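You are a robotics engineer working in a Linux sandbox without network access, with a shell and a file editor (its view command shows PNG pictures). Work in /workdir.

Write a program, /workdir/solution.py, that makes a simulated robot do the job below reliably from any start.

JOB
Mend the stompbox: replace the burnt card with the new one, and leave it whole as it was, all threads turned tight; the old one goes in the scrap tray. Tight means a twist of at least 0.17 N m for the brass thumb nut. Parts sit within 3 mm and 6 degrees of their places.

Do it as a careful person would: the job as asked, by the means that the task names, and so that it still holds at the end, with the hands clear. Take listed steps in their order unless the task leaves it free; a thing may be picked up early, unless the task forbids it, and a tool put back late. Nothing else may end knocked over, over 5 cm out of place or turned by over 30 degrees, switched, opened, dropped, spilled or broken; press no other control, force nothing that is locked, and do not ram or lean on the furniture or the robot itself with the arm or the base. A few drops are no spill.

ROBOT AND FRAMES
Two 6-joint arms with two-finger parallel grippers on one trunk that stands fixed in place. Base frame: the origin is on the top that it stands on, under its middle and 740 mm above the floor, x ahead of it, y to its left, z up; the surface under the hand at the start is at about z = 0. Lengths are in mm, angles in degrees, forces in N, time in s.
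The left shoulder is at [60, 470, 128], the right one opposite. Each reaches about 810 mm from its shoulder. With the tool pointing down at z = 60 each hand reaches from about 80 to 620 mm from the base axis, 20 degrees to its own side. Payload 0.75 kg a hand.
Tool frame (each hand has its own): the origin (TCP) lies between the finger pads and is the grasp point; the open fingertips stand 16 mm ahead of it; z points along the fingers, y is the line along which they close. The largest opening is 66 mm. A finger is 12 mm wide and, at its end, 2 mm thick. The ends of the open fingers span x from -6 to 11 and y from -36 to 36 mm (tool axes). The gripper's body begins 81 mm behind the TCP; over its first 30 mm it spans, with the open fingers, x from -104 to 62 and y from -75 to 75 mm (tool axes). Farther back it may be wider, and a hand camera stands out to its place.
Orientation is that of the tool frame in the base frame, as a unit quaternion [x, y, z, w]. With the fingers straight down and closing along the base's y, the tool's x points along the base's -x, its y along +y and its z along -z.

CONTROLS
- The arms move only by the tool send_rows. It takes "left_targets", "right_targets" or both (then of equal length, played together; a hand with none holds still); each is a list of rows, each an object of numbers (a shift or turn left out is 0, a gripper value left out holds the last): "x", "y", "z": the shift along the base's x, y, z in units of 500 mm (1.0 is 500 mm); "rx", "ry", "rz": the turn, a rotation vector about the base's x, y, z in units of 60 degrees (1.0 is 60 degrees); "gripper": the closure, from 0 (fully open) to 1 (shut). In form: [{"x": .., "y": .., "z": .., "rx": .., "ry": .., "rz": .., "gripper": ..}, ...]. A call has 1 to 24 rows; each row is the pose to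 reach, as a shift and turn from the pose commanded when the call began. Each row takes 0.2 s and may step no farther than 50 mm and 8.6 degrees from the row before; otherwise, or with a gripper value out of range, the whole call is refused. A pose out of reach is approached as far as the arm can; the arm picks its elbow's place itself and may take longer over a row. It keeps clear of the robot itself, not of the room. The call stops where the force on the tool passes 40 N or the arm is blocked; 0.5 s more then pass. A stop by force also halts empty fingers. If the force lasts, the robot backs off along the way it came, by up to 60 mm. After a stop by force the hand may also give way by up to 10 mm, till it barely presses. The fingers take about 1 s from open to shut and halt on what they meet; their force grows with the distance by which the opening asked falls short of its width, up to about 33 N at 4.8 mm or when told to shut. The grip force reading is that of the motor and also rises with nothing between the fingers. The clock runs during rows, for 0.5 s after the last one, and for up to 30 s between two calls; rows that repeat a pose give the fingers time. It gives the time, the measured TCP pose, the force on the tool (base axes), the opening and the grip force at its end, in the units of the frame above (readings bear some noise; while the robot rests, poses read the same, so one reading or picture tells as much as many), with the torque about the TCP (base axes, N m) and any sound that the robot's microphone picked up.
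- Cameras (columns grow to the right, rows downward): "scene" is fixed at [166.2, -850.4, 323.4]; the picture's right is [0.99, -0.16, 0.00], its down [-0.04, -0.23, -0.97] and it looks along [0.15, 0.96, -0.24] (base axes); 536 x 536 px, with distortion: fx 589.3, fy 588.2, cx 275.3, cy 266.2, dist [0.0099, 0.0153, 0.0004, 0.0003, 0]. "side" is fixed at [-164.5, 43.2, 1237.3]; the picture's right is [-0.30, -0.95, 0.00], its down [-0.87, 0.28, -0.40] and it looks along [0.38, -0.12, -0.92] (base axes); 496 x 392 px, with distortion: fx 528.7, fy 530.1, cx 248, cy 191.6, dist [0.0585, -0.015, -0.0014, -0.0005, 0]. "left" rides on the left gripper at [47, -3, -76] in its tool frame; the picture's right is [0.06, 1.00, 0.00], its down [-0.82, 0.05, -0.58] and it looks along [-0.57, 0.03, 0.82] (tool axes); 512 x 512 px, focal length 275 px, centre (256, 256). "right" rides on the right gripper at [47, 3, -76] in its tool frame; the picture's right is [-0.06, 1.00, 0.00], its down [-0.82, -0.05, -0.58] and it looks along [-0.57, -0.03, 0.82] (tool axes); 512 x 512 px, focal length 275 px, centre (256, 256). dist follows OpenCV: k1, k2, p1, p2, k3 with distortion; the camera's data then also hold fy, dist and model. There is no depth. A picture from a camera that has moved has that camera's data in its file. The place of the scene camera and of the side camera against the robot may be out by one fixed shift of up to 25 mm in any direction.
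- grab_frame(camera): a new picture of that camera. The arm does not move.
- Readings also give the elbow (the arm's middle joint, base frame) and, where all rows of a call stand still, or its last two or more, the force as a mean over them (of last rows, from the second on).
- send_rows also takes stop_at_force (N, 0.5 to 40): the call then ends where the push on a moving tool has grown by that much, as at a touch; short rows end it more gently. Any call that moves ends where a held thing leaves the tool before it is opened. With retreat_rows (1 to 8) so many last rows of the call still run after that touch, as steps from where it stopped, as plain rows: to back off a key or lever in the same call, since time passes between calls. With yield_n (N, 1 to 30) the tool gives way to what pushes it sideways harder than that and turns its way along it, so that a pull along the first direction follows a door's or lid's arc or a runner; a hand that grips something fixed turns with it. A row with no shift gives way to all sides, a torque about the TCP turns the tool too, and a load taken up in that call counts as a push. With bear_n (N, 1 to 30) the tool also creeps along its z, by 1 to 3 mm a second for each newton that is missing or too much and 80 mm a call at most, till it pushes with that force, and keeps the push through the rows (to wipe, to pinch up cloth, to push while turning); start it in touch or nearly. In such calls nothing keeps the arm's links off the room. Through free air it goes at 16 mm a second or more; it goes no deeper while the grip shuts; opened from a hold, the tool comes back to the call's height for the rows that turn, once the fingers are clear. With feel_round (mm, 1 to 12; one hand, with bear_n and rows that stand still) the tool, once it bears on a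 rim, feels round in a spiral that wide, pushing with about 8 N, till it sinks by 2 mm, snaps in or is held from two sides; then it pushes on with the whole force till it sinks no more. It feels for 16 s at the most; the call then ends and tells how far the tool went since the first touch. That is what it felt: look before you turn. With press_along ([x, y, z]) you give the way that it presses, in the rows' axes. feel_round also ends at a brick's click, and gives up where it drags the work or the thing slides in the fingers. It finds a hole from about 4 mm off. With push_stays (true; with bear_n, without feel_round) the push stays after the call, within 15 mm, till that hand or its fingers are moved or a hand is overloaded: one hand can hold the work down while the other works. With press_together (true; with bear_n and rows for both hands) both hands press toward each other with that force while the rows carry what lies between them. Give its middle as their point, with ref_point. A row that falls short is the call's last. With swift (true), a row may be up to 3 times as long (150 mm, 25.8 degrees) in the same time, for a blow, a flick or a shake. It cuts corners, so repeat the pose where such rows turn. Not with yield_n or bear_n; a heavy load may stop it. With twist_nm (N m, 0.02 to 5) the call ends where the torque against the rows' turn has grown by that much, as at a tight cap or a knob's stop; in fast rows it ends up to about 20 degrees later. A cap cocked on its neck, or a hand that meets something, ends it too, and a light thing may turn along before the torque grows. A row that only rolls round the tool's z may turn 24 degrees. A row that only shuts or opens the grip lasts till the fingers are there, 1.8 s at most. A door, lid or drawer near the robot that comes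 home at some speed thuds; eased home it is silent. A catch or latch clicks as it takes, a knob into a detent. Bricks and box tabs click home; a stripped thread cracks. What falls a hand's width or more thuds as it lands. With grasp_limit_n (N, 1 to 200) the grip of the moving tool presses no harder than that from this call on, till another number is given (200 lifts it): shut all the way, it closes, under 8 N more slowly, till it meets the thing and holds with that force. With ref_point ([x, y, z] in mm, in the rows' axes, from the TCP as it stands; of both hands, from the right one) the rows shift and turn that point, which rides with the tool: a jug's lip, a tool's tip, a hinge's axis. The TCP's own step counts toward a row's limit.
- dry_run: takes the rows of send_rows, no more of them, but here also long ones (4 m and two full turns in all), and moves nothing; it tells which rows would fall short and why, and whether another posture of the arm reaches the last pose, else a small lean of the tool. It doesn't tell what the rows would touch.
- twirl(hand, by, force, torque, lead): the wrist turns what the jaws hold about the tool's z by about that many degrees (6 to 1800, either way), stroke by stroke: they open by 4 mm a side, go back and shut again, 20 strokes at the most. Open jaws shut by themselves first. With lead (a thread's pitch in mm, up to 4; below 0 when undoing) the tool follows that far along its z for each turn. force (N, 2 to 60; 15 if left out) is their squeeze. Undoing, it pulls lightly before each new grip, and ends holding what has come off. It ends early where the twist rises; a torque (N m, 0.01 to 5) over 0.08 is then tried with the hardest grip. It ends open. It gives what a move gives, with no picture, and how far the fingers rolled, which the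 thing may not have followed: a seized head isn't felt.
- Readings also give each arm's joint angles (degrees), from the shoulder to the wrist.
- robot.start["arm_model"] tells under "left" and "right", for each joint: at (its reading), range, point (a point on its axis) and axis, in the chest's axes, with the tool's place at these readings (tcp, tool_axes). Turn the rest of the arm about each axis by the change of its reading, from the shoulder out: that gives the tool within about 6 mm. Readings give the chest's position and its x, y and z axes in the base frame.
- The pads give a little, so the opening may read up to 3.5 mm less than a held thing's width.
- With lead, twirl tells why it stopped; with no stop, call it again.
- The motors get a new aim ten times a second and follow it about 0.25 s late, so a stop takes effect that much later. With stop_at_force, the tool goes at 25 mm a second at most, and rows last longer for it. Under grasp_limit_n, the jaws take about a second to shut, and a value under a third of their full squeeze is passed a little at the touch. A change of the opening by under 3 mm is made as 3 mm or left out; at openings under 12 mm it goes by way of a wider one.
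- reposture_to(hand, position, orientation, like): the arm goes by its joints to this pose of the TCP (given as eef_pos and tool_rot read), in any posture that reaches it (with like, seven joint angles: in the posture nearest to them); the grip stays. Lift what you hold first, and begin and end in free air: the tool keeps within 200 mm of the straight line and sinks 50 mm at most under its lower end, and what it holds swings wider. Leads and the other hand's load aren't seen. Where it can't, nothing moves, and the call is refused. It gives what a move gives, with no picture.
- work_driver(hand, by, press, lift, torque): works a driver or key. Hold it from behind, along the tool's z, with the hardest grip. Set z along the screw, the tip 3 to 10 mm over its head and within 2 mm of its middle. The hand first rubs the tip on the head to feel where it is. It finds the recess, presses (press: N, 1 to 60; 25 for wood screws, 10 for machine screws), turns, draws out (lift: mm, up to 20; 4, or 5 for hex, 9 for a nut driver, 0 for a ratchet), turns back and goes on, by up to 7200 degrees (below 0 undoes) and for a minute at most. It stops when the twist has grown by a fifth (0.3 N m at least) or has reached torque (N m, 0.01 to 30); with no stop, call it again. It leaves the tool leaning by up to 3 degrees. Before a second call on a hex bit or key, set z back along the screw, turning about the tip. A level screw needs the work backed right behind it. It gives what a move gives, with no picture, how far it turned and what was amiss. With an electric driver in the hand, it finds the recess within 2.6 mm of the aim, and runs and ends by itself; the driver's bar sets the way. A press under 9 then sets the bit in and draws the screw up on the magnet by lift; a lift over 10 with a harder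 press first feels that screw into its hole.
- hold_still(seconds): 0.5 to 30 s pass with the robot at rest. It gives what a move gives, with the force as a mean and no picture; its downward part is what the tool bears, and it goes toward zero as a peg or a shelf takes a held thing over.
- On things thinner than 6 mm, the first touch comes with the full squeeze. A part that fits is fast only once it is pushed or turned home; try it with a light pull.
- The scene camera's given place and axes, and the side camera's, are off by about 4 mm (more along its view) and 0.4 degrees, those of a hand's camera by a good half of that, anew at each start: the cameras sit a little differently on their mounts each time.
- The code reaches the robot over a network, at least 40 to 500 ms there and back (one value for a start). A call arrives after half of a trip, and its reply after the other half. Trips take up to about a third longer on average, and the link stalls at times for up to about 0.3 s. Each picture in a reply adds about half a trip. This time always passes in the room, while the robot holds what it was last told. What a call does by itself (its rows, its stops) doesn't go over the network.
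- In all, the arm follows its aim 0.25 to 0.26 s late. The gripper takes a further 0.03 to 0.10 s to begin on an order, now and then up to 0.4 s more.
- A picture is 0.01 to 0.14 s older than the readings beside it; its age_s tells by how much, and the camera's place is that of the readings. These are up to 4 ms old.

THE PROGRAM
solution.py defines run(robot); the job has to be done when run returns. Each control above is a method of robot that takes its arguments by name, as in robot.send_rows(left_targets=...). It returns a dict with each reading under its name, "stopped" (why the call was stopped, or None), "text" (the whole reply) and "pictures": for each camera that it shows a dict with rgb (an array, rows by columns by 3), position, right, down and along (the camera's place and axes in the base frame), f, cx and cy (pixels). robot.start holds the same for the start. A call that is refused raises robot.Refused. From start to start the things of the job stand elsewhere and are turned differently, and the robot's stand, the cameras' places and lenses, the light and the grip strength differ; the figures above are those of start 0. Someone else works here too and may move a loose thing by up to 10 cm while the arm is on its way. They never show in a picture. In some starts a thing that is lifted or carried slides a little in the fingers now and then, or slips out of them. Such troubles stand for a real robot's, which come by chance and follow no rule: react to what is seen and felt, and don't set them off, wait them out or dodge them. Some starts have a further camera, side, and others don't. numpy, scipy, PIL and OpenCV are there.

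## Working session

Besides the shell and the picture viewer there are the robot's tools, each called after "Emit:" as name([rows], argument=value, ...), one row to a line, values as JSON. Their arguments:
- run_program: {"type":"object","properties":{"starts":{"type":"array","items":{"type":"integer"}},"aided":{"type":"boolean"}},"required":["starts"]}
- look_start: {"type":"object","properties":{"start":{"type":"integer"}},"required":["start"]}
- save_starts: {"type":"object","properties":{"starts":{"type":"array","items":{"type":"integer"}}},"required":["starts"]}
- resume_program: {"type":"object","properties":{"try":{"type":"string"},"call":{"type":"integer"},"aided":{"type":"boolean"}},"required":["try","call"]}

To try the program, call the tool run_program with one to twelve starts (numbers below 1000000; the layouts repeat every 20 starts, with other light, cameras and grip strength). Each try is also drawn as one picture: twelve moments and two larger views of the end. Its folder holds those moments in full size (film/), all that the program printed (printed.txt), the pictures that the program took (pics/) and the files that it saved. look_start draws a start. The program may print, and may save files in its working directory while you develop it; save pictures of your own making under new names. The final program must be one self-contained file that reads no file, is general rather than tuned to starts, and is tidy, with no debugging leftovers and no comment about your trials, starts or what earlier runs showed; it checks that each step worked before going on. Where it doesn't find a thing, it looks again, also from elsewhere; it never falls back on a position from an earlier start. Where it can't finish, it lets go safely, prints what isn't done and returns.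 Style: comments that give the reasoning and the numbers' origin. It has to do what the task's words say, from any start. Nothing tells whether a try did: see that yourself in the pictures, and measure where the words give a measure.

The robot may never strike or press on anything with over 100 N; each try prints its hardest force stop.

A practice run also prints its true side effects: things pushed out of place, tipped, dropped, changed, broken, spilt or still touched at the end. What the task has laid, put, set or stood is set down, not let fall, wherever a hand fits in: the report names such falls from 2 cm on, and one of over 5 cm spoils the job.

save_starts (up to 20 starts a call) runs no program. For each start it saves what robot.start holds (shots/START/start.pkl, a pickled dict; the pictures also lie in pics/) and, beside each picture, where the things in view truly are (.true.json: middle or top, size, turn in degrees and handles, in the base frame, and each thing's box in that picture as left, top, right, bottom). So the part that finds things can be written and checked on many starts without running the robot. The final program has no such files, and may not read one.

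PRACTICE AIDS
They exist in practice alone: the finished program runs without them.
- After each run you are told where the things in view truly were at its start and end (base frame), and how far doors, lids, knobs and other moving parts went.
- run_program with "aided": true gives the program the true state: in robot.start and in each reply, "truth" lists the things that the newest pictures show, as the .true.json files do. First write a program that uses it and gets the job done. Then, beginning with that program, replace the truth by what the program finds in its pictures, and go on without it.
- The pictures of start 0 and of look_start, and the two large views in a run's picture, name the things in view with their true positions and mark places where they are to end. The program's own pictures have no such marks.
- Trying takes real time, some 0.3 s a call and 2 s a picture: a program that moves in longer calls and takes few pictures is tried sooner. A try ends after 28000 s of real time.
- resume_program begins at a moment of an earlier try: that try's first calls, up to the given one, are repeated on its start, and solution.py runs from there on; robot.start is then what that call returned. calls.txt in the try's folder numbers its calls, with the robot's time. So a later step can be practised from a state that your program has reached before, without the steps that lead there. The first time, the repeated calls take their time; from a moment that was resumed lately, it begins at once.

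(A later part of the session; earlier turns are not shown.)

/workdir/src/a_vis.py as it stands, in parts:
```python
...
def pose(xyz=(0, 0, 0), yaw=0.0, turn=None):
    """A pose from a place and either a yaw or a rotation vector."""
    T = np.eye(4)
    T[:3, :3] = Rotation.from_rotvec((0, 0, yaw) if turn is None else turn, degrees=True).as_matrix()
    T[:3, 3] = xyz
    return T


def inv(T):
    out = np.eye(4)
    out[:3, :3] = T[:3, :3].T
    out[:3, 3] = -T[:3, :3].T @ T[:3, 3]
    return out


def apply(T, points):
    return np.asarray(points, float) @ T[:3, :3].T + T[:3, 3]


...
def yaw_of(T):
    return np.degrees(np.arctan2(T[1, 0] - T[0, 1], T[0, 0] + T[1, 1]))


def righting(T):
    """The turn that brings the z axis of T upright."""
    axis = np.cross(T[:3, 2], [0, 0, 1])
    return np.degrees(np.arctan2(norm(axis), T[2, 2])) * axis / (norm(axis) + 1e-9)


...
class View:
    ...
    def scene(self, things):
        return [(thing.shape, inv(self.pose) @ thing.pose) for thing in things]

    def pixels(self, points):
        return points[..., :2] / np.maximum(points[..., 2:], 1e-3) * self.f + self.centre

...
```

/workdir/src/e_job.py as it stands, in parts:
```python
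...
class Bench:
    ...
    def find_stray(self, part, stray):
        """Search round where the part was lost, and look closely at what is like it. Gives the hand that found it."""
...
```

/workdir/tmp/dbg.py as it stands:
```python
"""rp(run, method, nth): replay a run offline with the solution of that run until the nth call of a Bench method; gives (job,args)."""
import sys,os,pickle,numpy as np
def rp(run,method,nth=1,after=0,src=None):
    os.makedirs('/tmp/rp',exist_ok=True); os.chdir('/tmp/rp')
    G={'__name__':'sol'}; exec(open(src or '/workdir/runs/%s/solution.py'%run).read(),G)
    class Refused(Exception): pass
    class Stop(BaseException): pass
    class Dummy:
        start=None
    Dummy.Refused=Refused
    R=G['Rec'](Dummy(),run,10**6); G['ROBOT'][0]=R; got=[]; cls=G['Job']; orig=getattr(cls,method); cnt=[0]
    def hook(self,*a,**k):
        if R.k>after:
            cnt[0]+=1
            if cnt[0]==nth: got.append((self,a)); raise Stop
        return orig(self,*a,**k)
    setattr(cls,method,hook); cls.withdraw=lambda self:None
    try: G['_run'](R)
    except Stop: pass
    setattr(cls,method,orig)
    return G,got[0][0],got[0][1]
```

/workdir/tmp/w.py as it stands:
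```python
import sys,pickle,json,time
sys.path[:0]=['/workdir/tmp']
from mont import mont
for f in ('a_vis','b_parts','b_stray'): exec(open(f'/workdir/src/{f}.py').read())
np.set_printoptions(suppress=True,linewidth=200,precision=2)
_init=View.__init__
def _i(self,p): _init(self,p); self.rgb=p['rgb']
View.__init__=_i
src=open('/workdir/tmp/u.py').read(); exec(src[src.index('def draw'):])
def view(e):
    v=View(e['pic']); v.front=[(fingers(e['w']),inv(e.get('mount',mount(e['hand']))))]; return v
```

```bash
cd /workdir; cat src/a_vis.py
```

```text
"""Mend the stompbox: two thumb nuts and the cover off, the burnt card into the tray, the new one in, all back on.

The arms are soft, and their readings are millimetres and degrees from the truth, while the seats leave under a
millimetre of play. So each hand measures what it works on with its own camera, by fitting the thing's outline to the
picture, and finds the last millimetre by touch. The fixed cameras are too far off to help.

Each step checks its result by sight, grip width, sound or torque. If it has failed, the hands are freed, any part that
has slipped or been moved is searched for and stood on the bench, and the step begins again.
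"""
from contextlib import suppress
from itertools import product

import cv2
import numpy as np
from numpy.linalg import norm
from scipy.ndimage import maximum_filter1d
from scipy.spatial.transform import Rotation


class Setback(Exception):
    """A step didn't work. The hands are cleared, and it is begun again."""


# ---------------------------------------------------------------- poses (4 x 4; mm and degrees)

def pose(xyz=(0, 0, 0), yaw=0.0, turn=None):
    """A pose from a place and either a yaw or a rotation vector."""
    T = np.eye(4)
    T[:3, :3] = Rotation.from_rotvec((0, 0, yaw) if turn is None else turn, degrees=True).as_matrix()
    T[:3, 3] = xyz
    return T


def inv(T):
    out = np.eye(4)
    out[:3, :3] = T[:3, :3].T
    out[:3, 3] = -T[:3, :3].T @ T[:3, 3]
    return out


def apply(T, points):
    return np.asarray(points, float) @ T[:3, :3].T + T[:3, 3]


def between(A, B):
    """The shift and the turn (a rotation vector), both in base axes, that lead from pose A to pose B."""
    return np.r_[B[:3, 3] - A[:3, 3], Rotation.from_matrix(B[:3, :3] @ A[:3, :3].T).as_rotvec(degrees=True)]


def moved_by(T, change):
    out = pose(turn=change[3:]) @ T
    out[:3, 3] = T[:3, 3] + change[:3]
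    return out


def turned(T, turn):
    return moved_by(T, np.r_[0, 0, 0, turn])


def raised(T, by):
    return pose((0, 0, by)) @ T


def yaw_of(T):
    return np.degrees(np.arctan2(T[1, 0] - T[0, 1], T[0, 0] + T[1, 1]))


def righting(T):
    """The turn that brings the z axis of T upright."""
    axis = np.cross(T[:3, 2], [0, 0, 1])
    return np.degrees(np.arctan2(norm(axis), T[2, 2])) * axis / (norm(axis) + 1e-9)


def levelled(T, about=(0, 0, 0)):
    """T, turned upright about one of its own points."""
    T = T @ pose(about)
    return turned(T, righting(T)) @ pose(np.negative(about))


def wrap(angle, period=360.0):
    return (angle + period / 2) % period - period / 2


DOWN = pose(turn=(0, 180, 0))

# ---------------------------------------------------------------- shapes

# Typical colours of the parts in the hands' pictures. Shiny faces mirror the room, so their colour is unknown.
COLOURS = {
    'table': (125, 121, 107), 'orange': (175, 88, 43), 'black': (36, 33, 30), 'brass': (135, 100, 36),
    'green': (47, 85, 47), 'white': (205, 202, 180), 'wood': (182, 150, 100), 'pale': (150, 143, 130),
    'yellow': (195, 153, 55), 'blue': (42, 66, 105), 'cream': (200, 185, 145), 'plate': (108, 104, 98),
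    'tarnish': (102, 88, 48), 'burnt': (60, 48, 33), 'singed': (128, 117, 91),
    'glint': (245, 220, 125), 'bore': (26, 18, 8), 'unknown': (0, 0, 0),
}
NAMES = list(COLOURS)
UNKNOWN = NAMES.index('unknown')


def shade_free(rgb):
    """Log colour as two hue axes and a brightness axis; the last counts little, as shadows change it."""
    axes = np.array([[0.71, -0.71, 0.0], [0.41, 0.41, -0.82], [0.2, 0.2, 0.2]], np.float32)
    return np.log(np.asarray(rgb, np.float32) + 12.0) @ axes.T


PALETTE = shade_free([COLOURS[name] for name in NAMES])


class Solid:
    """A convex body between two level outlines (counter-clockwise), with its faces and edges.

    Its outline is searched for no farther off than scope (mm), so that it isn't mixed up with a like neighbour.
    """

    def __init__(self, low, high, colour, scope=np.inf):
        low, high = np.asarray(low, float), np.asarray(high, float)
        self.low, self.high, n = low, high, len(low)
        ring, after = np.arange(n), (np.arange(n) + 1) % n
        normals = np.vstack([np.cross(low[after] - low, high - low),
                             np.cross(high[1] - high[0], high[2] - high[1]),
                             -np.cross(low[1] - low[0], low[2] - low[1])])
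        self.normals = normals / norm(normals, axis=1, keepdims=True)
        self.offsets = np.sum(self.normals * np.vstack([low, high[:1], low[:1]]), axis=1)
        self.starts = np.vstack([high, low, low])
        self.ends = np.vstack([high[after], low[after], high])
        self.faces = np.c_[np.tile(ring, 3), np.r_[np.full(n, n), np.full(n, n + 1), (ring - 1) % n]]
        self.middle = np.vstack([low, high]).mean(axis=0)
        self.radius = norm(np.vstack([low, high]) - self.middle, axis=1).max()
        self.colour = NAMES.index(colour)
        self.scope = scope


def block(x, y, long, wide, z0, z1, colour, scope=np.inf, bevel=0.0):
    """A block whose top is smaller than its foot by bevel on every side."""
    corners = np.array([[-1, -1, 0], [1, -1, 0], [1, 1, 0], [-1, 1, 0]])
    half = np.array([long / 2, wide / 2, 0])
    return Solid(corners * half + [x, y, z0], corners * (half - bevel) + [x, y, z1], colour, scope)


def drum(x, y, r0, r1, z0, z1, colour, scope=np.inf):
    """A round body, as a prism of 20 sides that lie as much inside the circle as outside it."""
    a = np.radians(np.arange(0, 360, 18))
    ring = 1.006 * np.c_[np.cos(a), np.sin(a), 0 * a]
    return Solid(r0 * ring + [x, y, z0], r1 * ring + [x, y, z1], colour, scope)


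def placed(shape, T, scope=np.inf):
    return [Solid(apply(T, solid.low), apply(T, solid.high), NAMES[solid.colour], min(solid.scope, scope))
            for solid in shape]


def cast(shape, eyes, rays, depth, colour):
    """Lower depth and set colour wherever a ray meets a solid of the shape sooner."""
    eyes = np.broadcast_to(eyes, rays.shape)
    length2 = np.sum(rays * rays, axis=1)
    for solid in shape:
        to = solid.middle - eyes
        near = np.flatnonzero(np.sum(to * to, axis=1) - np.sum(rays * to, axis=1) ** 2 / length2 < solid.radius ** 2)
        if len(near):
            slope = rays[near] @ solid.normals.T
            slope[np.abs(slope) < 1e-9] = 1e-9
            t = (solid.offsets - eyes[near] @ solid.normals.T) / slope
            enter = np.where(slope < 0, t, 0).max(axis=1)
            hit = (enter < np.where(slope >= 0, t, 1e6).min(axis=1)) & (enter < depth[near])
            depth[near[hit]], colour[near[hit]] = enter[hit], solid.colour


def swatches(shape, counts):
    """Spots of the shape as seen from above, so many of each colour; 'table' spots lie within 12 mm round it."""
    corners = np.vstack([solid.starts for solid in shape])
    spots = np.random.default_rng(0).uniform(corners.min(axis=0) - 12, corners.max(axis=0) + 12, (8000, 3))
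    spots[:, 2] = 200
    depth, colour = np.full(len(spots), 1e6), np.zeros(len(spots), int)
    cast(shape, spots, np.tile([0.0, 0.0, -1.0], (len(spots), 1)), depth, colour)
    spots[:, 2] = np.where(depth < 1e6, 200 - depth, corners[:, 2].max() / 2)
    return {name: spots[colour == NAMES.index(name)][:count] for name, count in counts.items()}


# ---------------------------------------------------------------- fitting a shape to a picture

class Fit:
    """A fitted pose, the share and number of outline points that found their edge, and the pose's spread."""

    def __init__(self, T, share=0.0, count=0, spread=(np.inf,) * 6):
        self.T, self.share, self.count, self.spread = T, share, count, np.array(spread)


class View:
    """A picture of a hand's camera. All poses given to it are in the camera's frame.

    front lists what the hand brings into the picture (its fingers and its part), as pairs of shape and pose.
    read is the camera's own pose as given, and pose the same as its hand has corrected it.
    """

    def __init__(self, picture):
        self.f, self.centre = picture['f'], np.array([picture['cx'], picture['cy']]) - 0.5
        self.size = np.array(picture['rgb'].shape[1::-1])
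        self.smooth = cv2.GaussianBlur(picture['rgb'].astype(np.float32), (0, 0), 0.6)
        self.logs, self.likes = shade_free(cv2.GaussianBlur(self.smooth, (0, 0), 1.2)), {}
        self.read = pose(picture['position'])
        u, _, vt = np.linalg.svd(np.array([picture['right'], picture['down'], picture['along']]).T)
        self.read[:3, :3] = u @ vt
        self.pose, self.front = self.read, []

    def scene(self, things):
        return [(thing.shape, inv(self.pose) @ thing.pose) for thing in things]

    def pixels(self, points):
        return points[..., :2] / np.maximum(points[..., 2:], 1e-3) * self.f + self.centre

    def within(self, pixels, margin):
        return np.all((pixels > margin) & (pixels < self.size - 1 - margin), axis=-1)

    def sample(self, pixels):
        x, y = np.moveaxis(pixels.astype(np.float32), -1, 0)
        return cv2.remap(self.smooth, x, y, cv2.INTER_LINEAR, borderMode=cv2.BORDER_REPLICATE)

    def cast(self, pixels, scene):
        """Depth and colour of the nearest solid of the scene at each pixel."""
        rays = np.c_[(pixels - self.centre) / self.f, np.ones(len(pixels))]
        depth, colour = np.full(len(pixels), 1e6), np.zeros(len(pixels), int)
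        for shape, T in scene:
            cast(shape, inv(T)[:3, 3], rays @ T[:3, :3], depth, colour)
        return depth, colour

    def clear(self):
        """For each pixel, whether the hand leaves it free; the picture's border counts as hidden."""
        x, y = np.meshgrid(np.arange(4, self.size[0], 8), np.arange(4, self.size[1], 8))
        free = (self.cast(np.c_[x.ravel(), y.ravel()], self.front)[0] > 1e5).reshape(x.shape)
        free = cv2.resize(free.astype(np.float32), tuple(map(int, self.size))) > 0.8
        free[[0, -1]] = free[:, [0, -1]] = False
        return free

    def likeness(self, name):
        """For each pixel, how like that colour it is, from 0 to 1."""
        if name not in self.likes:
            # The light's cast changes a hue by about 0.05 and a shadow the brightness by up to 0.4;
            # a sheen pales a colour by up to a third of its distance from the table's grey.
            colour = PALETTE[NAMES.index(name)]
            a, b = (colour - PALETTE[0])[:2]
            vivid = np.hypot(a, b)
            axes = np.array([[a, b, 0], [-b, a, 0], [0, 0, vivid]]) / vivid
            spread = [0.12 + 0.25 * vivid, 0.11, dict(white=0.22, cream=0.22, burnt=0.22, black=0.3).get(name, 0.45)]
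            apart = norm((self.logs - colour) @ axes.T / spread, axis=2)
            self.likes[name] = np.clip(2 - apart, 0, 1)
            if name == 'brass':
                self.likes[name] = np.maximum(self.likes[name], self.likeness('glint'))
        return self.likes[name]

    def search(self, spots, T, radius, turn, step):
        """Scores and poses, best first, at which the picture shows the spots' colours, shifting in T's plane.

        The first colour is the part's own: 'table' and 'black' spots may show any other. Bare table scores below 0.
        """
        free, own = self.clear(), self.likeness(next(iter(spots)))
        votes = {name: np.dstack([0.15 - own if name in ('table', 'black') else self.likeness(name) - 0.45,
                                  np.ones_like(own)]) * free[..., None] for name in spots}
        size = max(norm(points[:, :2], axis=1).max() for points in spots.values())
        shifts = np.mgrid[-radius:radius + 0.1:step, -radius:radius + 0.1:step, 0:1].reshape(3, -1).T @ T[:3, :3].T
        if radius > size:
            shifts = shifts[self.within(self.pixels(T[:3, 3] + shifts), 0)]
        yaws = np.linspace(-turn, turn, 1 + 2 * int(np.ceil(np.radians(turn) * size / step / 1.3)))
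        sums = np.zeros((len(yaws), len(shifts), 2))
        for total, yaw in zip(sums, yaws):
            for name, points in spots.items():
                at = self.pixels((apply(T @ pose(yaw=yaw), points) + shifts[:, None]).astype(np.float32))
                at = np.clip(np.rint(at), 0, self.size - 1).astype(int)
                total += votes[name][at[..., 1], at[..., 0]].sum(axis=1)
        found, best = [], sums[..., 0].max(axis=0)
        while len(found) < 3 and best.max(initial=0) > 0:
            k = best.argmax()
            j = sums[:, k, 0].argmax()
            # The score is the mean over the spots in sight, reckoned as half of them at least.
            score = best[k] / max(sums[j, k, 1], sum(map(len, spots.values())) / 2)
            found.append((score, pose(shifts[k]) @ T @ pose(yaw=yaws[j])))
            best[norm(shifts - shifts[k], axis=1) < size] = 0
        return found

    def outline(self, shape, T, others, reach):
        """Points 3 px apart on the shape's visible outlines, the normal at each and the colour step across it."""
        eye = inv(T)[:3, 3]
        points, along, middles = [np.zeros((0, 3))], [np.zeros((0, 3))], [np.zeros((0, 3))]
        for solid in shape:
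            scale = self.f / norm(solid.middle - eye)
            if solid.colour == UNKNOWN or solid.scope * scale < max(reach - 2, 2.5):
                continue
            facing = solid.normals @ eye > solid.offsets
            rim = facing[solid.faces[:, 0]] != facing[solid.faces[:, 1]]
            a, b = solid.starts[rim], solid.ends[rim]
            length = norm(b - a, axis=1)
            count = np.floor(length * scale / 3 + 0.7).astype(int)
            edge = np.repeat(np.arange(len(a)), count)
            share = (np.arange(len(edge)) - np.repeat(np.cumsum(count) - count, count) + 0.5) / count[edge]
            points.append(a[edge] + share[:, None] * (b - a)[edge])
            along.append((b - a)[edge] / length[edge, None])
            middles.append(np.tile(solid.middle, (len(edge), 1)))
        points, along, middles = np.vstack(points), np.vstack(along), np.vstack(middles)
        seen = apply(T, points)
        at = self.pixels(seen)
        tangent = self.pixels(apply(T, points + 0.1 * along)) - at
        normal = tangent[:, ::-1] * [1, -1] / (norm(tangent, axis=1, keepdims=True) + 1e-9)
        normal *= np.sign(np.sum(normal * (at - self.pixels(apply(T, middles))), axis=1))[:, None]
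        keep = self.within(at, 4) & (seen[:, 2] > 20)
        points, seen, at, normal = points[keep], seen[keep], at[keep], normal[keep]
        # Only a plain step counts: one colour for some 1.5 px on either side, and nothing in front.
        probes = np.vstack([at + s * normal for s in (-0.05, -1.2, 0.3, 1.8)])
        depth, colour = (v.reshape(4, -1) for v in self.cast(probes, [(shape, T), *others, *self.front]))
        step = PALETTE[colour[2]] - PALETTE[colour[0]]
        keep = ((np.minimum(depth[0], depth[2]) > seen[:, 2] - 1.5) & (colour[0] == colour[1])
                & (colour[2] == colour[3]) & np.all(colour != UNKNOWN, axis=0) & (norm(step, axis=1) > 0.12))
        return points[keep], normal[keep], step[keep]

    def edges(self, at, normal, step, reach):
        """How far along its normal each expected edge is found, and how clearly (1: as expected)."""
        s = np.arange(-reach - 2.0, reach + 2.1, 0.5)
        tangent = normal[:, ::-1] * [1, -1]
        line = at[:, None] + s[None, :, None] * normal[:, None]
        rgb = sum(self.sample(line + k * tangent[:, None]) for k in (-1, 0, 1)) / 3
        logs = shade_free(rgb)
        size = norm(step, axis=1)[:, None]
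        change = logs[:, 7:-1] - logs[:, 1:-7]
        match = np.einsum('nsk,nk->ns', change, step) / size
        astray = np.sqrt(np.maximum(np.sum(change ** 2, axis=2) - match ** 2, 0))
        clear = (match - 0.6 * astray) / size
        s = s[4:-4]
        best = np.argmax(np.minimum(clear, 0.6 + 0.2 * clear) * (1 - 0.4 * (s / reach) ** 2), axis=1)
        rows = np.arange(len(at))
        # The log picks the edge but shifts it to the dark side; the mean place of the plain change doesn't.
        window = np.clip(best[:, None] + 4 + np.arange(-4, 5), 0, rgb.shape[1] - 1)
        local = rgb[rows[:, None], window]
        rise = np.maximum(np.einsum('nsk,nk->ns', np.diff(local, axis=1), local[:, -1] - local[:, 0]), 0) ** 2
        return s[best] + rise @ (np.arange(8) * 0.5 - 1.75) / (rise.sum(axis=1) + 1e-9), clear[rows, best]

    def fit(self, shape, T, slack, reaches, pivot, others=()):
        """Move the shape from T till its outlines lie on the picture's edges, searched within each reach (px).

        slack is how far T may be out (mm along and degrees about the shape's axes, at pivot).
        """
        start, moved = T @ pose(pivot), np.zeros(6)
        prior = np.diag(1 / np.square(np.array(slack, float)))
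        result = Fit(T)
        for reach in reaches:
            points, normal, step = self.outline(shape, T, others, reach)
            if len(points) < 12:
                result = Fit(T)
                continue
            at = self.pixels(apply(T, points))
            offset, clear = self.edges(at, normal, step, reach)
            found = at + offset[:, None] * normal
            trust = np.clip((clear - 0.12) / 0.3, 0, 1)
            for scale in np.geomspace(reach / 2, max(reach / 8, 0.4), 5):
                seen = apply(T, points)
                miss = np.sum((found - self.pixels(seen)) * normal, axis=1)
                pull = np.c_[normal, -np.sum(normal * seen[:, :2], axis=1) / seen[:, 2]] * self.f / seen[:, 2:]
                pull = pull @ start[:3, :3]
                lever = (seen - apply(T, pivot)) @ start[:3, :3]
                J = np.c_[pull, np.radians(np.cross(lever, pull))]
                # Neighbours share their errors, so a point counts as 1.5 px of noise.
                weight = trust / (1 + (miss / scale) ** 2) ** 2 / 1.5 ** 2
                H = J.T @ (J * weight[:, None]) + prior
                moved += np.linalg.solve(H, J.T @ (weight * miss) - prior @ moved)
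                T = start @ pose(moved[:3], turn=moved[3:]) @ pose(-np.asarray(pivot, float))
            good = (clear > 0.2) & (np.abs(miss) < 1.0)
            result = Fit(T, good.mean(), int(good.sum()), np.sqrt(np.diag(np.linalg.inv(H))))
            result.dbg = (points, normal, found, trust, miss, good)  #D
        return result
```

```bash
cd /workdir; cat src/b_stray.py src/z_dev.py; cat tmp/vs.py
```

```text
# ---------------------------------------------------------------- finding a part that has fallen

def hand_points(opening):
    """Points along the fingers' edges and on the gripper's body, in the tool's frame."""
    edges = [np.linspace(solid.low, solid.high, 12).reshape(-1, 3) for solid in fingers(opening)]
    return np.vstack(edges + [np.mgrid[-104:62:7j, -75:75:6j, -111:-81:2j].reshape(3, -1).T])


class Relief:
    """The heights of the bench and of what is on it, 3 mm apart; each thing counts as margin mm wider than it is."""

    def __init__(self, things, floor, back, margin):
        self.things, self.floor, self.back = things, floor, back
        x, y = np.mgrid[-60:660:3, -540:540:3]
        spots = np.c_[x.ravel(), y.ravel(), np.full(x.size, 200.0)]
        depth = np.full(len(spots), 200.0 - floor)
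        for thing in things:
            down = np.tile(-thing.pose[2, :3], (len(spots), 1))
            cast(thing.shape, apply(inv(thing.pose), spots), down, depth, np.zeros(len(spots), int))
        width = 2 * (margin // 3) + 1
        disc = cv2.getStructuringElement(cv2.MORPH_ELLIPSE, (width, width))
        self.heights = cv2.dilate(200 - depth.reshape(x.shape), disc)

    def clearance(self, points):
        """How far the lowest of each set of points is above it."""
        cells = np.clip(np.rint((points[..., :2] + (60, 540)) / 3), 0, np.array(self.heights.shape) - 1).astype(int)
        return (points[..., 2] - self.heights[cells[..., 0], cells[..., 1]]).min(axis=-1)

    def headroom(self, points):
        """The clearance, also from the leaflet, which may rise at 54 degrees behind x = back."""
        return np.minimum(self.clearance(points), (points[..., 2] - 1.37 * (points[..., 0] - self.back)).min(axis=-1))

    def room(self, points):
        """The headroom, or the distance from the trunk if that is less; the robot keeps 75 mm from its axis."""
        return np.minimum(self.headroom(points), norm(points[..., :2], axis=-1).min(axis=-1) - 75)


class Stray:
    """What a part looks like from all sides: 150 spots and their colours for each of 300 directions."""

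    def __init__(self, shape):
        self.rng, self.shape = np.random.default_rng(0), shape
        z, spiral = np.linspace(-1, 1, 300), np.radians(137.5) * np.arange(300)
        self.directions = np.c_[np.sqrt(1 - z * z) * np.cos(spiral), np.sqrt(1 - z * z) * np.sin(spiral), z]
        corners = np.vstack([solid.starts for solid in shape])
        self.middle = (corners.min(axis=0) + corners.max(axis=0)) / 2
        self.size = norm(corners - self.middle, axis=1).max()
        spots, colours, areas = [], [], []
        # This sequence fills a square evenly, however early it is cut off.
        square = (np.arange(3000)[:, None] * [0.7548777, 0.5698403] % 1 * 2 - 1) * self.size
        for direction in self.directions:
            eyes = self.middle + 200 * direction + square @ np.linalg.svd(direction[None])[2][1:]
            depth, colour = np.full(len(eyes), 1e6), np.zeros(len(eyes), int)
            cast(shape, eyes, np.tile(-direction, (len(eyes), 1)), depth, colour)
            hits = np.resize(np.flatnonzero(depth < 1e6), 150)
            spots.append(eyes[hits] - depth[hits, None] * direction - self.middle)
            colours.append(colour[hits])
            areas.append(np.mean(depth < 1e6))
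        self.spots, self.colours, self.areas = np.array(spots, np.float32), np.array(colours), np.array(areas)
        self.hull = corners[np.argmax(corners @ self.directions[::5].T, axis=0)] - self.middle

    def votes(self, view, relief):
        """For each colour and pixel, how much better it explains the pixel than the known things; and their depth."""
        x, y = np.meshgrid(np.arange(4, view.size[0], 8), np.arange(4, view.size[1], 8))
        depth, expected = view.cast(np.c_[x.ravel(), y.ravel()], view.scene(relief.things))
        depth, expected = depth.reshape(x.shape), expected.reshape(x.shape)
        # A greyish patch with no sharp edge within 12 px is bare table, however deep the shadow on it.
        sharp = norm(np.gradient(view.logs[..., 2]), axis=0) > 0.02
        greyish = norm((view.logs - PALETTE[0])[..., :2], axis=2) < 0.25
        known = np.maximum(greyish * (1 - cv2.dilate(np.float32(sharp), np.ones((25, 25)))), 0.45)
        for colour in set(expected.ravel()) - {0, UNKNOWN}:
            near = cv2.resize(cv2.dilate(np.float32(expected == colour), np.ones((5, 5))), tuple(map(int, view.size)))
            known = np.maximum(known, near * view.likeness(NAMES[colour]))
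        votes, free = np.zeros((len(NAMES), *known.shape), np.float32), view.clear()
        for colour in set(self.colours.ravel()) - {UNKNOWN}:
            votes[colour] = (view.likeness(NAMES[colour]) - known) * free
        return votes, depth

    def climb(self, views, relief, turns, middle, near, free):
        """Let the best of these poses climb to where the part best explains the pictures; free ones also turn and rise.

        Gives the best pose and the mean vote for it (0.55 at most). The cameras' places disagree by a few mm,
        so the part's middle may differ a little from picture to picture. Votes against count little at first,
        or poses that are out of sight would beat those that are nearly right.
        """
        evidence = [self.votes(view, relief) for view in views]

        def judge(strict):
            R, mean = turns.as_matrix().astype(np.float32).transpose(0, 2, 1), middles.mean(axis=0)
            # Most parts land upright, and few on their ends. The readings' heights are good to 10 mm.
            doubt = 0.01 * (1 - R[:, 2, 2]) + 0.2 * np.maximum(np.abs(R[:, 0, 2]) - 0.6, 0)
            doubt += 0.005 * np.maximum(np.abs(relief.clearance(self.hull @ R + mean[:, None])) - 10, 0)
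            # The leaflet's drawings look like the parts themselves.
            doubt += 0.05 * np.maximum(mean[:, 0] - relief.back - 15, 0) + 0.001 * np.var(middles, axis=0).sum(axis=1)
            # Parts fall 35 mm at most, and seldom bounce farther than 40.
            doubt += 0.0015 * np.maximum(norm((mean - near)[:, :2], axis=1) - 40, 0)
            worth, means = 0, []
            for view, (votes, depth), at in zip(views, evidence, middles):
                k = np.argmax(np.einsum('nij,nj->ni', R, view.pose[:3, 3] - at) @ self.directions.T, axis=1)
                seen = self.spots[k] @ (R @ np.float32(view.pose[:3, :3]))
                seen += np.float32(apply(inv(view.pose), at))[:, None]
                x, y = np.moveaxis(np.clip(np.rint(view.pixels(seen)), 0, view.size - 1).astype(int), -1, 0)
                vote = votes[self.colours[k], y, x] * (depth[y // 8, x // 8] > seen[..., 2] - 15)
                vote = np.maximum(vote, strict * vote)
                means.append(vote.mean(axis=1))
                # Each spot counts by the pixels that it covers.
                cover = self.areas[k, None] / np.maximum(np.sum(seen ** 2, axis=2), 1e4)
                worth += np.sum(cover * (vote - doubt[:, None]), axis=1)
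            return worth, np.median(means, axis=0)

        middles, best = np.array([middle] * len(views)), np.arange(len(middle))
        worth, vote = judge(0.1)
        for kept, step, strict in np.geomspace((300, 5, 0.1), (12, 0.25, 10), 30):
            best = np.repeat(best[np.argsort(-worth[best])[:int(kept)]], 24)
            size = 2 + len(views), len(best)
            change = self.rng.normal(0, step, (*size, 3)) * (self.rng.random((*size, 1)) < 0.35)
            change[:, ::24] = 0
            turns = Rotation.from_rotvec(1.5 * free * change[0] / self.size) * turns[best]
            middles = middles[:, best] + (change[1] + 0.7 * change[2:]) * (1, 1, free)
            worth, vote = judge(min(strict, 1))
            # Each pose leaves only its best variant, so that unlike poses stay in the race.
            best = worth.reshape(-1, 24).argmax(axis=1) + np.arange(0, len(worth), 24)
        k = worth.argmax()
        self.dbg = middles[:, k] - middles[:, k].mean(axis=0)  #D
        return pose(middles[:, k].mean(axis=0), turn=turns[k].as_rotvec(degrees=True)) @ pose(-self.middle), vote[k]

    def locate(self, views, relief, near, radius, count=40000):
        """Climb from random poses that rest on the relief within radius of near."""
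        tilts = self.rng.normal(0, 1, (count, 3)) * [1, 1, 0] * self.rng.choice([0.05, 0.3, 2.0], (count, 1))
        yaws = self.rng.uniform(-np.pi, np.pi, (count, 1)) * [0, 0, 1]
        turns = Rotation.from_rotvec(tilts) * Rotation.from_rotvec(yaws)
        middle = near + self.rng.uniform(-radius, radius, (count, 3))
        middle[:, 2] -= relief.clearance(self.hull @ turns.as_matrix().transpose(0, 2, 1) + middle[:, None])
        return self.climb(views, relief, turns, middle, near, free=True)

    def follow(self, view, relief, T):
        """Shift a known pose to suit a new picture. One picture says little about height and turn, so these stay."""
        middle = apply(T, self.middle) + self.rng.normal(0, (4, 4, 0), (30, 3))
        return self.climb([view], relief, Rotation.from_matrix([T[:3, :3]] * 30), middle, middle[0], free=False)


import pickle, os, time, traceback
np.set_printoptions(suppress=True,linewidth=220,precision=2)
LOG=[]; JL=[]; OUT=open('log.txt','w'); ROBOT=[None]
def say(*a): print(ROBOT[0].k-1,*a,file=OUT,flush=True)
def mark(t): say('=====',t,'t=%.0f'%ROBOT[0].t())
def keep(hand,picture):
    LOG.append(dict(tag='%d'%(ROBOT[0].k-1),hand=hand.side,pic=picture,w=hand.width,mount=hand.mount,tool=hand.tool(),fits=[],truth=ROBOT[0].calls[ROBOT[0].k-1][2].get('truth')))
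def drawn(thing,fit,prior,frame,hand=None):
    LOG[-1]['fits'].append((thing.name,fit.T,fit.share,getattr(fit,'dbg',None),prior))
    if hand is None: say('  #%d held'%(len(LOG)-1),thing.name,'%.2f'%fit.share,fit.count,'moved',between(frame@prior,frame@fit.T),'at',(frame@fit.T)[:3,3],'sd',fit.spread)
    else:
        W=hand.tool()@hand.mount@fit.T; d=between(np.eye(4),inv(prior)@fit.T)
        say('  #%d %s saw'%(len(LOG)-1,hand.side[0]),thing.name,'%.2f'%fit.share,fit.count,'at',W[:3,3],'%.1f'%yaw_of(W),'moved',d[[0,1,2,5]],'lean',hand.lean[:2],'spare %.0f'%hand.spare(hand.read))
def rep(H,tag,names=()):
    r=H.reply; s=H.side
    say(tag,r['stopped'] or '',H.read[:3,3],'f',r[s+'_ft_force'],'tq %.2f'%(np.array(r[s+'_torque'])@H.read[:3,2]),'w',H.width,r[s+'_finger_force'],'q6 %.1f'%H.joints[5],'lag %.2f'%(H.solve(H.aim,H.joints)-H.joints)[5],{k:v for k,v in r.items() if not k.startswith(('left_','right_','chest','left joints','right joints','stops so')) and k not in('t','text','stopped','truth','pictures')} or '',' '.join('%s %d,%d,%d/%d/%d'%(t['name'][:9],*t['centre'],t['yaw'],t['tilt']) for t in r.get('truth',[]) if t['name'] in names and 'centre' in t))
class Rec:
    def __init__(self,robot,replay=None,upto=0):
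        self.robot=robot; self.Refused=robot.Refused
        self.calls=[('start',{},robot.start)]
        if replay: self.calls=pickle.load(open('/workdir/runs/%s/calls.pkl'%replay,'rb'))[:upto+1]
        self.start=self.calls[0][2]; self.k=1
    def t(self): return max(c[2].get('t',0) for c in self.calls[:self.k])
    def __getattr__(self,name):
        def call(**kw):
            if self.k<len(self.calls):
                n,a,r=self.calls[self.k]; self.k+=1
                assert n==name,(self.k-1,n,name)
                return r
            r=getattr(self.robot,name)(**kw)
            self.calls.append((name,kw,r)); self.k+=1
            if 'heard' in r: say('HEARD',r['heard'])
            return r
        return call
_run=run
def run(robot):
    ROBOT[0]=Rec(robot,*REPLAY); t0=time.process_time()
    try: _run(ROBOT[0])
    except Exception: say(traceback.format_exc()); print(traceback.format_exc()[-600:])
    finally:
        mark('end cpu %.0f'%(time.process_time()-t0))
        pickle.dump(JL,open('jl.pkl','wb')); pickle.dump(LOG,open('log.pkl','wb')); pickle.dump(ROBOT[0].calls,open('calls.pkl','wb'))

# artificial drops: DROP(part, nth hold) -> bool
STATE=dict(n=0,t=None,rng=None,done=0)
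_hold,_send=Hand.hold,Arm.send
def hold(self,part,width):
    _hold(self,part,width); STATE['n']+=1
    if STATE['rng'] is None: STATE['rng']=np.random.default_rng(int(abs(ROBOT[0].start['left_eef_pos'][0]*977+ROBOT[0].start['pictures']['left']['rgb'].mean()*1000))+SEED)
    STATE['t']=DROP(part,STATE); STATE['z']=self.read[2,3]; STATE['t0']=None
def send(self,aims,grips=(),**o):
    if STATE['t'] is not None and getattr(self,'part',None) is not None and not grips:
        if STATE['t0'] is None and aims[-1][2,3]>self.aim[2,3]+10: STATE['t0']=ROBOT[0].t()
        if STATE['t0'] is not None and self.read[2,3]>STATE['z']-100:
            k=max(3,int((STATE['t0']+STATE['t']-ROBOT[0].t()-0.3)/0.2))
            if k<len(aims)+2:
                k=min(k,len(aims)-1); STATE['t']=None; STATE['done']+=1
                _send(self,aims[:k+2],{k:min(self.width+10,66)}); say('DROPPED',self.part.name,'from',(self.tool()@self.grip)[:3,3])
                _send(self,[self.aim],{0:0}); self.settle(); return False
    return _send(self,aims,grips,**o)
Hand.hold,Arm.send=hold,send
def strayed(part,view,T): LOG[-1].setdefault('stray',[]).append((part.name,inv(view.pose)@T))
from w import *
SH={'thumb nut':NUT_WHOLE,'cover':COVER,'new card':NEW_CARD,'burnt card':BURNT_CARD}
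ims=[]; sz=int(sys.argv[3]) if len(sys.argv)>3 else 300
for run,ks in eval(sys.argv[1]):
    L=pickle.load(open('/workdir/runs/%s/log.pkl'%run,'rb'))
    for k in ks:
        e=L[k]; v=view(e); im=v.rgb[...,::-1].copy()
        for j,(n,T) in enumerate(e.get('stray',[])):
            eye=inv(T)[:3,3]
            for s in SH[n]:
                fc=s.normals@eye>s.offsets; m=fc[s.faces[:,0]]|fc[s.faces[:,1]]
                if len(s.low)==20: m&=np.arange(60)<40
                for a,b in zip(s.starts[m],s.ends[m]):
                    p,q=[tuple(np.rint(np.clip(v.pixels(apply(T,x)),-3e3,3e3)*8).astype(int)) for x in (a,b)]; cv2.line(im,p,q,[(255,255,0),(0,255,0)][j%2],1,cv2.LINE_AA,3)
        im=cv2.resize(im,(sz,sz),interpolation=cv2.INTER_AREA); cv2.putText(im,'%d'%k,(3,15),0,0.5,(0,255,255),1); ims.append(im)
show(ims,int(sys.argv[2]))
```

```bash
cd /workdir; grep -n -i "setback\|coarse\|close\|stray at\|NOT FOUND\|LOST\|any grip" runs/052_start182/log.txt | cut -c1-220
```

```text
6:5   #0 NOT FOUND stompbox 230 None
175:286   #39 LOST TRACK cover 0.22 127
176:286   #39 NOT FOUND cover 30 None
177:286 SETBACK the cover was lost from sight
178:290   #40 coarse cover 0.49 [316.87 -37.2   31.98] tilt 77
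181:295   #42 NOT FOUND burnt card 30 None
182:297   #43 NOT FOUND burnt card 30 None
183:297   #43 close cover 0.51 [318.27 -27.78  20.91] tilt 178 (np.float64(0.9826589595375722), 170)
184:297   stray at [316.47 -28.    38.81] tilt 179 room 11 reach 511
186:297 any grip cost 291 52 tilt 50 against 130 squeeze 0
210:343 SETBACK the cover met nothing to stand on
230:364 SETBACK the cover met nothing to stand on
250:388   #49 NOT FOUND cover 30 None
251:388 SETBACK the cover doesn't stand where it was set down
254:390   #50 NOT FOUND burnt card 30 None
255:390   #50 coarse cover 0.41 [337.16 -45.72  52.64] tilt 65
258:394   #52 NOT FOUND burnt card 30 None
259:394   #52 NOT FOUND thumb nut 30 None
262:396   #53 NOT FOUND burnt card 30 None
263:396   #53 close cover 0.34 [336.07 -41.26  35.98] tilt 171 (np.float64(1.0), 175)
264:396   stray at [333.6  -38.06  51.53] tilt 170 room 0 reach 511
266:396 any grip cost 219 52 tilt 50 against 120 squeeze 0
279:431   #57 NOT FOUND cover 30 None
280:431 SETBACK the cover doesn't stand where it was set down
281:433 SETBACK the right hand met something on its way
282:435 SETBACK the right hand met something on its way
283:437   #58 coarse cover 0.47 [374.79 -28.9   90.94] tilt 86
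284:445   #61 NOT FOUND burnt card 30 None
285:445   #61 close cover 0.43 [373.5  -24.55  75.89] tilt 91 (np.float64(1.0), 194)
286:445   stray at [369.81  -5.8   76.09] tilt 90 room 69 reach 558
288:445 any grip cost 37 52 tilt 50 against 40 squeeze 0
348:548 SETBACK the thumb nut slipped out of the fingers
350:552   #80 coarse thumb nut 0.48 [213.59 127.31  15.36] tilt 5
352:558   #83 close thumb nut 0.49 [214.45 128.76   7.36] tilt 4 ([np.float64(1.0), np.float64(1.0), np.float64(1.0)], [np.False_, np.False_, np.False_])
353:558   stray at [214.46 128.62  -0.9 ] tilt 0 room 49 reach 375
```

```bash
cd /workdir/tmp; python vs.py "[('052_start182',[38,39,40,41,42,43])]" 3 512; sed -n 160,184p ../runs/052_start182/log.txt | cut -c1-200
```

```text
268    lower [ 0.5 -1.3  3.9] behind 5.6
269    lower [ 0.4 -1.3  6.4] behind 5.6
269    rim felt at 10.3 of 7 [ 3.3  -0.11 10.35  0.26 -0.69 -0.14]
272    peck [0. 0.] [ 0.21 -0.78  6.31 -0.07  0.12 -0.13]
273    lower [ 0.2 -0.6  1.8] behind 5.5
274    lower [ 0.4 -0.7  4.2] behind 5.5
275 HEARD snap
275    lower [ 0.4 -0.4  5.8] behind 5.5
275 sunk 5.8
277 ===== plug in the new card t=497
277 grip left 0 cost 0
280   #36 l saw stompbox 0.94 423 at [187.9   -6.66   1.05] -90.3 moved [-0.44  0.18 -0.08 -0.04] lean [0.48 1.18] spare 63
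282   #37 l saw stompbox 0.95 463 at [187.63  -7.02   1.16] -90.4 moved [ 0.04  0.21  0.   -0.01] lean [0.25 1.12] spare 73
282    align [-1.25 -1.03  2.59  0.13  0.06  0.01]
284   #38 l saw cover 0.98 442 at [318.36  19.01   1.13] -90.5 moved [-0.58  0.07 -0.45 -0.06] lean [0.28 1.11] spare 47
286   #39 LOST TRACK cover 0.22 127
286   #39 NOT FOUND cover 30 None
286 SETBACK the cover was lost from sight
290   #40 coarse cover 0.49 [316.87 -37.2   31.98] tilt 77
295 tray score 0.96
295   #42 r saw scrap tray 0.00 0 at [ 326.06 -190.14    0.  ] -76.0 moved [-0. 16. -0. -4.] lean [0.35 0.87] spare 38
295   #42 NOT FOUND burnt card 30 None
297   #43 NOT FOUND burnt card 30 None
297   #43 close cover 0.51 [318.27 -27.78  20.91] tilt 178 (np.float64(0.9826589595375722), 170)
297   stray at [316.47 -28.    38.81] tilt 179 room 11 reach 511
```

View /workdir/tmp/v.png

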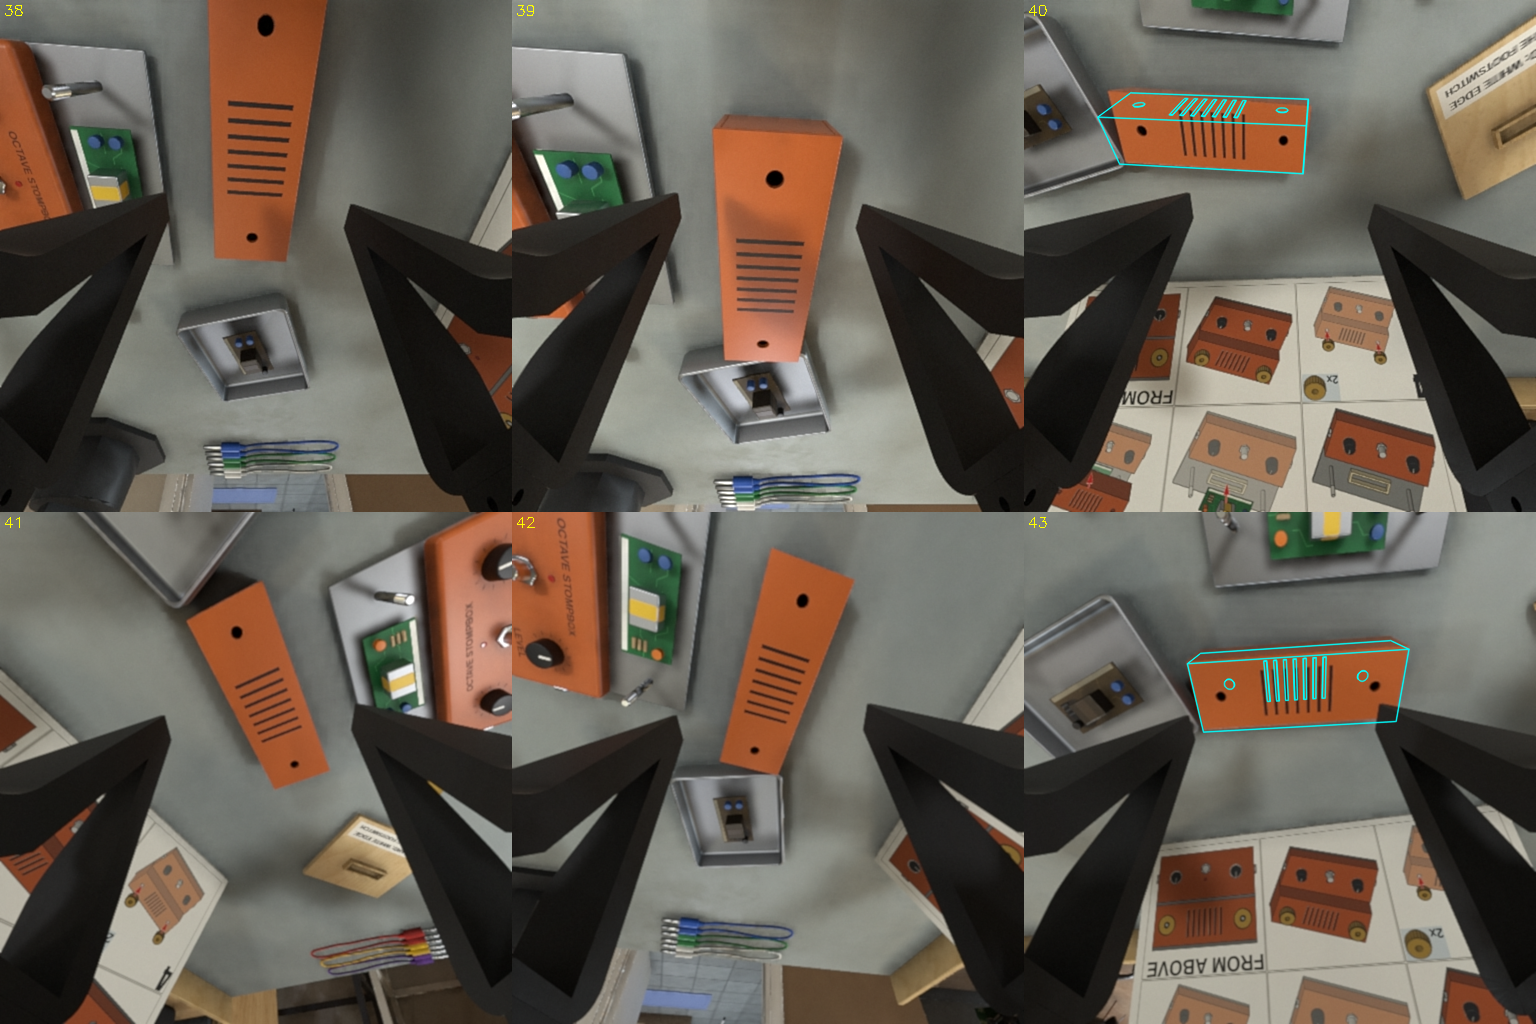

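```bash
cd /workdir/tmp; cat > t73.py <<'EOF'
from dbg import *
G,job,a=rp('052_start182','find_stray',1)
globals().update({k:v for k,v in G.items() if k not in('__name__','run')})
orig=G['Thing'].sharpen
ims=[]
def sharpen(self,views,starts,others):
    for i,view in enumerate(views):
        best=None
        for j,start in enumerate(starts):
            fit=self.fit(view,inv(view.pose)@start,(10,7,5,3,2),(6,6,6,12,12,8),view.scene(others))
            W=view.pose@fit.T
            print(i,j,'start',apply(start,self.middle).round(),'%.0f'%yaw_of(start),'%.0f'%norm(righting(start)),'-> %.2f'%fit.share,fit.count,'tilt %.0f'%norm(righting(W)),apply(W,self.middle).round())
            if W[2,2]>0.9 and (best is None or fit.share>best.share): best=fit
        im=cv2.resize(view.smooth[...,::-1].astype(np.uint8),None,fx=2,fy=2)
        if best is not None and hasattr(best,'dbg'):
            points,normal,found,trust,miss,good=best.dbg
            for p,g in zip(view.pixels(apply(best.T,points)),good): cv2.circle(im,tuple(np.rint(p*2+0.5).astype(int)),1,(0,255,0) if g else (255,0,255),-1)
        ims.append(im[:600,200:900])
    return orig(self,views,starts,others)
G['Thing'].sharpen=sharpen
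job.find_stray(*a); print(norm(righting(a[0].pose)))
cv2.imwrite('/workdir/tmp/v.png',np.hstack(ims))
EOF
python t73.py
```

```text
Setback: the cover was lost from sight.
Not done: put the cover back; tighten the first nut; tighten the second nut; see that the burnt card is still in the tray.
0 0 start [318. -28.  21.] 98 178 -> 0.91 175 tilt 177 [316. -30.  20.]
0 1 start [318. -28.  21.] 91 166 -> 0.92 176 tilt 178 [316. -31.  20.]
0 2 start [318. -28.  21.] 88 170 -> 0.92 179 tilt 178 [315. -31.  20.]
0 3 start [318. -28.  21.] 89 92 -> 0.59 103 tilt 89 [322. -31.  13.]
0 4 start [318. -28.  21.] 90 2 -> 0.65 242 tilt 1 [315. -31.  20.]
0 5 start [318. -28.  21.] 90 88 -> 0.55 103 tilt 90 [323. -31.  13.]
0 6 start [318.  19.  11.] -91 0 -> 0.52 93 tilt 2 [315.  16.  20.]
0 7 start [318.  19.  -4.] -91 0 -> 0.52 92 tilt 5 [315.  17.  17.]
0 8 start [318.  19. -19.] -91 0 -> 0.33 57 tilt 25 [314.  15. -13.]
0 9 start [318.  19. -34.] -91 0 -> 0.50 74 tilt 6 [314.  16. -35.]
0 10 start [314. -32.  21.] 88 0 -> 0.64 244 tilt 1 [315. -31.  21.]
0 11 start [314. -32.  21.] 88 25 -> 0.67 257 tilt 5 [316. -31.  20.]
0 12 start [314. -32.  21.] 88 25 -> 0.65 249 tilt 1 [315. -31.  21.]
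0 13 start [317. -26.  21.] 88 0 -> 0.67 244 tilt 1 [315. -31.  20.]
0 14 start [317. -26.  21.] 88 25 -> 0.64 244 tilt 9 [317. -31.  20.]
0 15 start [317. -26.  21.] 87 25 -> 0.64 247 tilt 1 [315. -31.  21.]
0 16 start [314. -26.  21.] 90 0 -> 0.67 244 tilt 1 [315. -31.  20.]
0 17 start [314. -26.  21.] 90 25 -> 0.66 251 tilt 7 [317. -31.  20.]
0 18 start [314. -26.  21.] 90 25 -> 0.67 225 tilt 2 [315. -31.  20.]
1 0 start [318. -28.  21.] 98 178 -> 0.99 136 tilt 180 [318. -28.  21.]
1 1 start [318. -28.  21.] 91 166 -> 0.99 136 tilt 173 [320. -28.  19.]
1 2 start [318. -28.  21.] 88 170 -> 0.86 145 tilt 178 [318. -28.  21.]
1 3 start [318. -28.  21.] 89 92 -> 0.58 76 tilt 98 [314. -28.  22.]
1 4 start [318. -28.  21.] 90 2 -> 0.59 214 tilt 2 [319. -28.  20.]
1 5 start [318. -28.  21.] 90 88 -> 0.58 75 tilt 83 [314. -28.  20.]
1 6 start [318.  19.  11.] -91 0 -> 0.24 73 tilt 0 [321.  19.  11.]
1 7 start [318.  19.  -4.] -91 0 -> 0.34 40 tilt 0 [318.  19.  -4.]
1 8 start [318.  19. -19.] -91 0 -> 0.34 38 tilt 0 [318.  19. -19.]
1 9 start [318.  19. -34.] -91 0 -> 0.34 37 tilt 0 [318.  19. -34.]
1 10 start [314. -32.  21.] 88 0 -> 0.51 157 tilt 0 [319. -28.  20.]
1 11 start [314. -32.  21.] 88 25 -> 0.57 207 tilt 3 [319. -28.  20.]
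1 12 start [314. -32.  21.] 88 25 -> 0.55 219 tilt 3 [318. -28.  20.]
1 13 start [317. -26.  21.] 88 0 -> 0.59 213 tilt 2 [319. -28.  20.]
1 14 start [317. -26.  21.] 88 25 -> 0.60 217 tilt 3 [319. -28.  20.]
1 15 start [317. -26.  21.] 87 25 -> 0.56 220 tilt 3 [318. -28.  20.]
1 16 start [314. -26.  21.] 90 0 -> 0.52 159 tilt 0 [319. -28.  20.]
1 17 start [314. -26.  21.] 90 25 -> 0.59 213 tilt 3 [319. -28.  20.]
1 18 start [314. -26.  21.] 90 25 -> 0.57 225 tilt 2 [318. -28.  20.]
2 0 start [318. -28.  21.] 98 178 -> 0.98 169 tilt 179 [316. -28.  19.]
2 1 start [318. -28.  21.] 91 166 -> 0.98 170 tilt 179 [316. -28.  19.]
2 2 start [318. -28.  21.] 88 170 -> 0.98 169 tilt 179 [316. -28.  19.]
2 3 start [318. -28.  21.] 89 92 -> 0.45 75 tilt 87 [319. -31.  19.]
2 4 start [318. -28.  21.] 90 2 -> 0.55 218 tilt 1 [316. -28.  20.]
2 5 start [318. -28.  21.] 90 88 -> 0.45 74 tilt 93 [319. -31.  20.]
2 6 start [318.  19.  11.] -91 0 -> 0.37 83 tilt 6 [318.  21.  14.]
2 7 start [318.  19.  -4.] -91 0 -> 0.30 47 tilt 11 [324.  18.   3.]
2 8 start [318.  19. -19.] -91 0 -> 0.00 0 tilt 0 [318.  18. -19.]
2 9 start [318.  19. -34.] -91 0 -> 0.00 0 tilt 0 [318.  19. -34.]
2 10 start [314. -32.  21.] 88 0 -> 0.55 219 tilt 1 [316. -28.  20.]
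2 11 start [314. -32.  21.] 88 25 -> 0.55 217 tilt 1 [316. -28.  20.]
2 12 start [314. -32.  21.] 88 25 -> 0.37 139 tilt 32 [319. -28.  19.]
2 13 start [317. -26.  21.] 88 0 -> 0.55 219 tilt 1 [316. -28.  20.]
2 14 start [317. -26.  21.] 88 25 -> 0.55 218 tilt 1 [316. -28.  20.]
2 15 start [317. -26.  21.] 87 25 -> 0.36 138 tilt 33 [319. -28.  20.]
2 16 start [314. -26.  21.] 90 0 -> 0.55 220 tilt 1 [316. -28.  20.]
2 17 start [314. -26.  21.] 90 25 -> 0.55 218 tilt 1 [316. -28.  20.]
2 18 start [314. -26.  21.] 90 25 -> 0.37 140 tilt 32 [319. -28.  19.]
179.23908953609168
```

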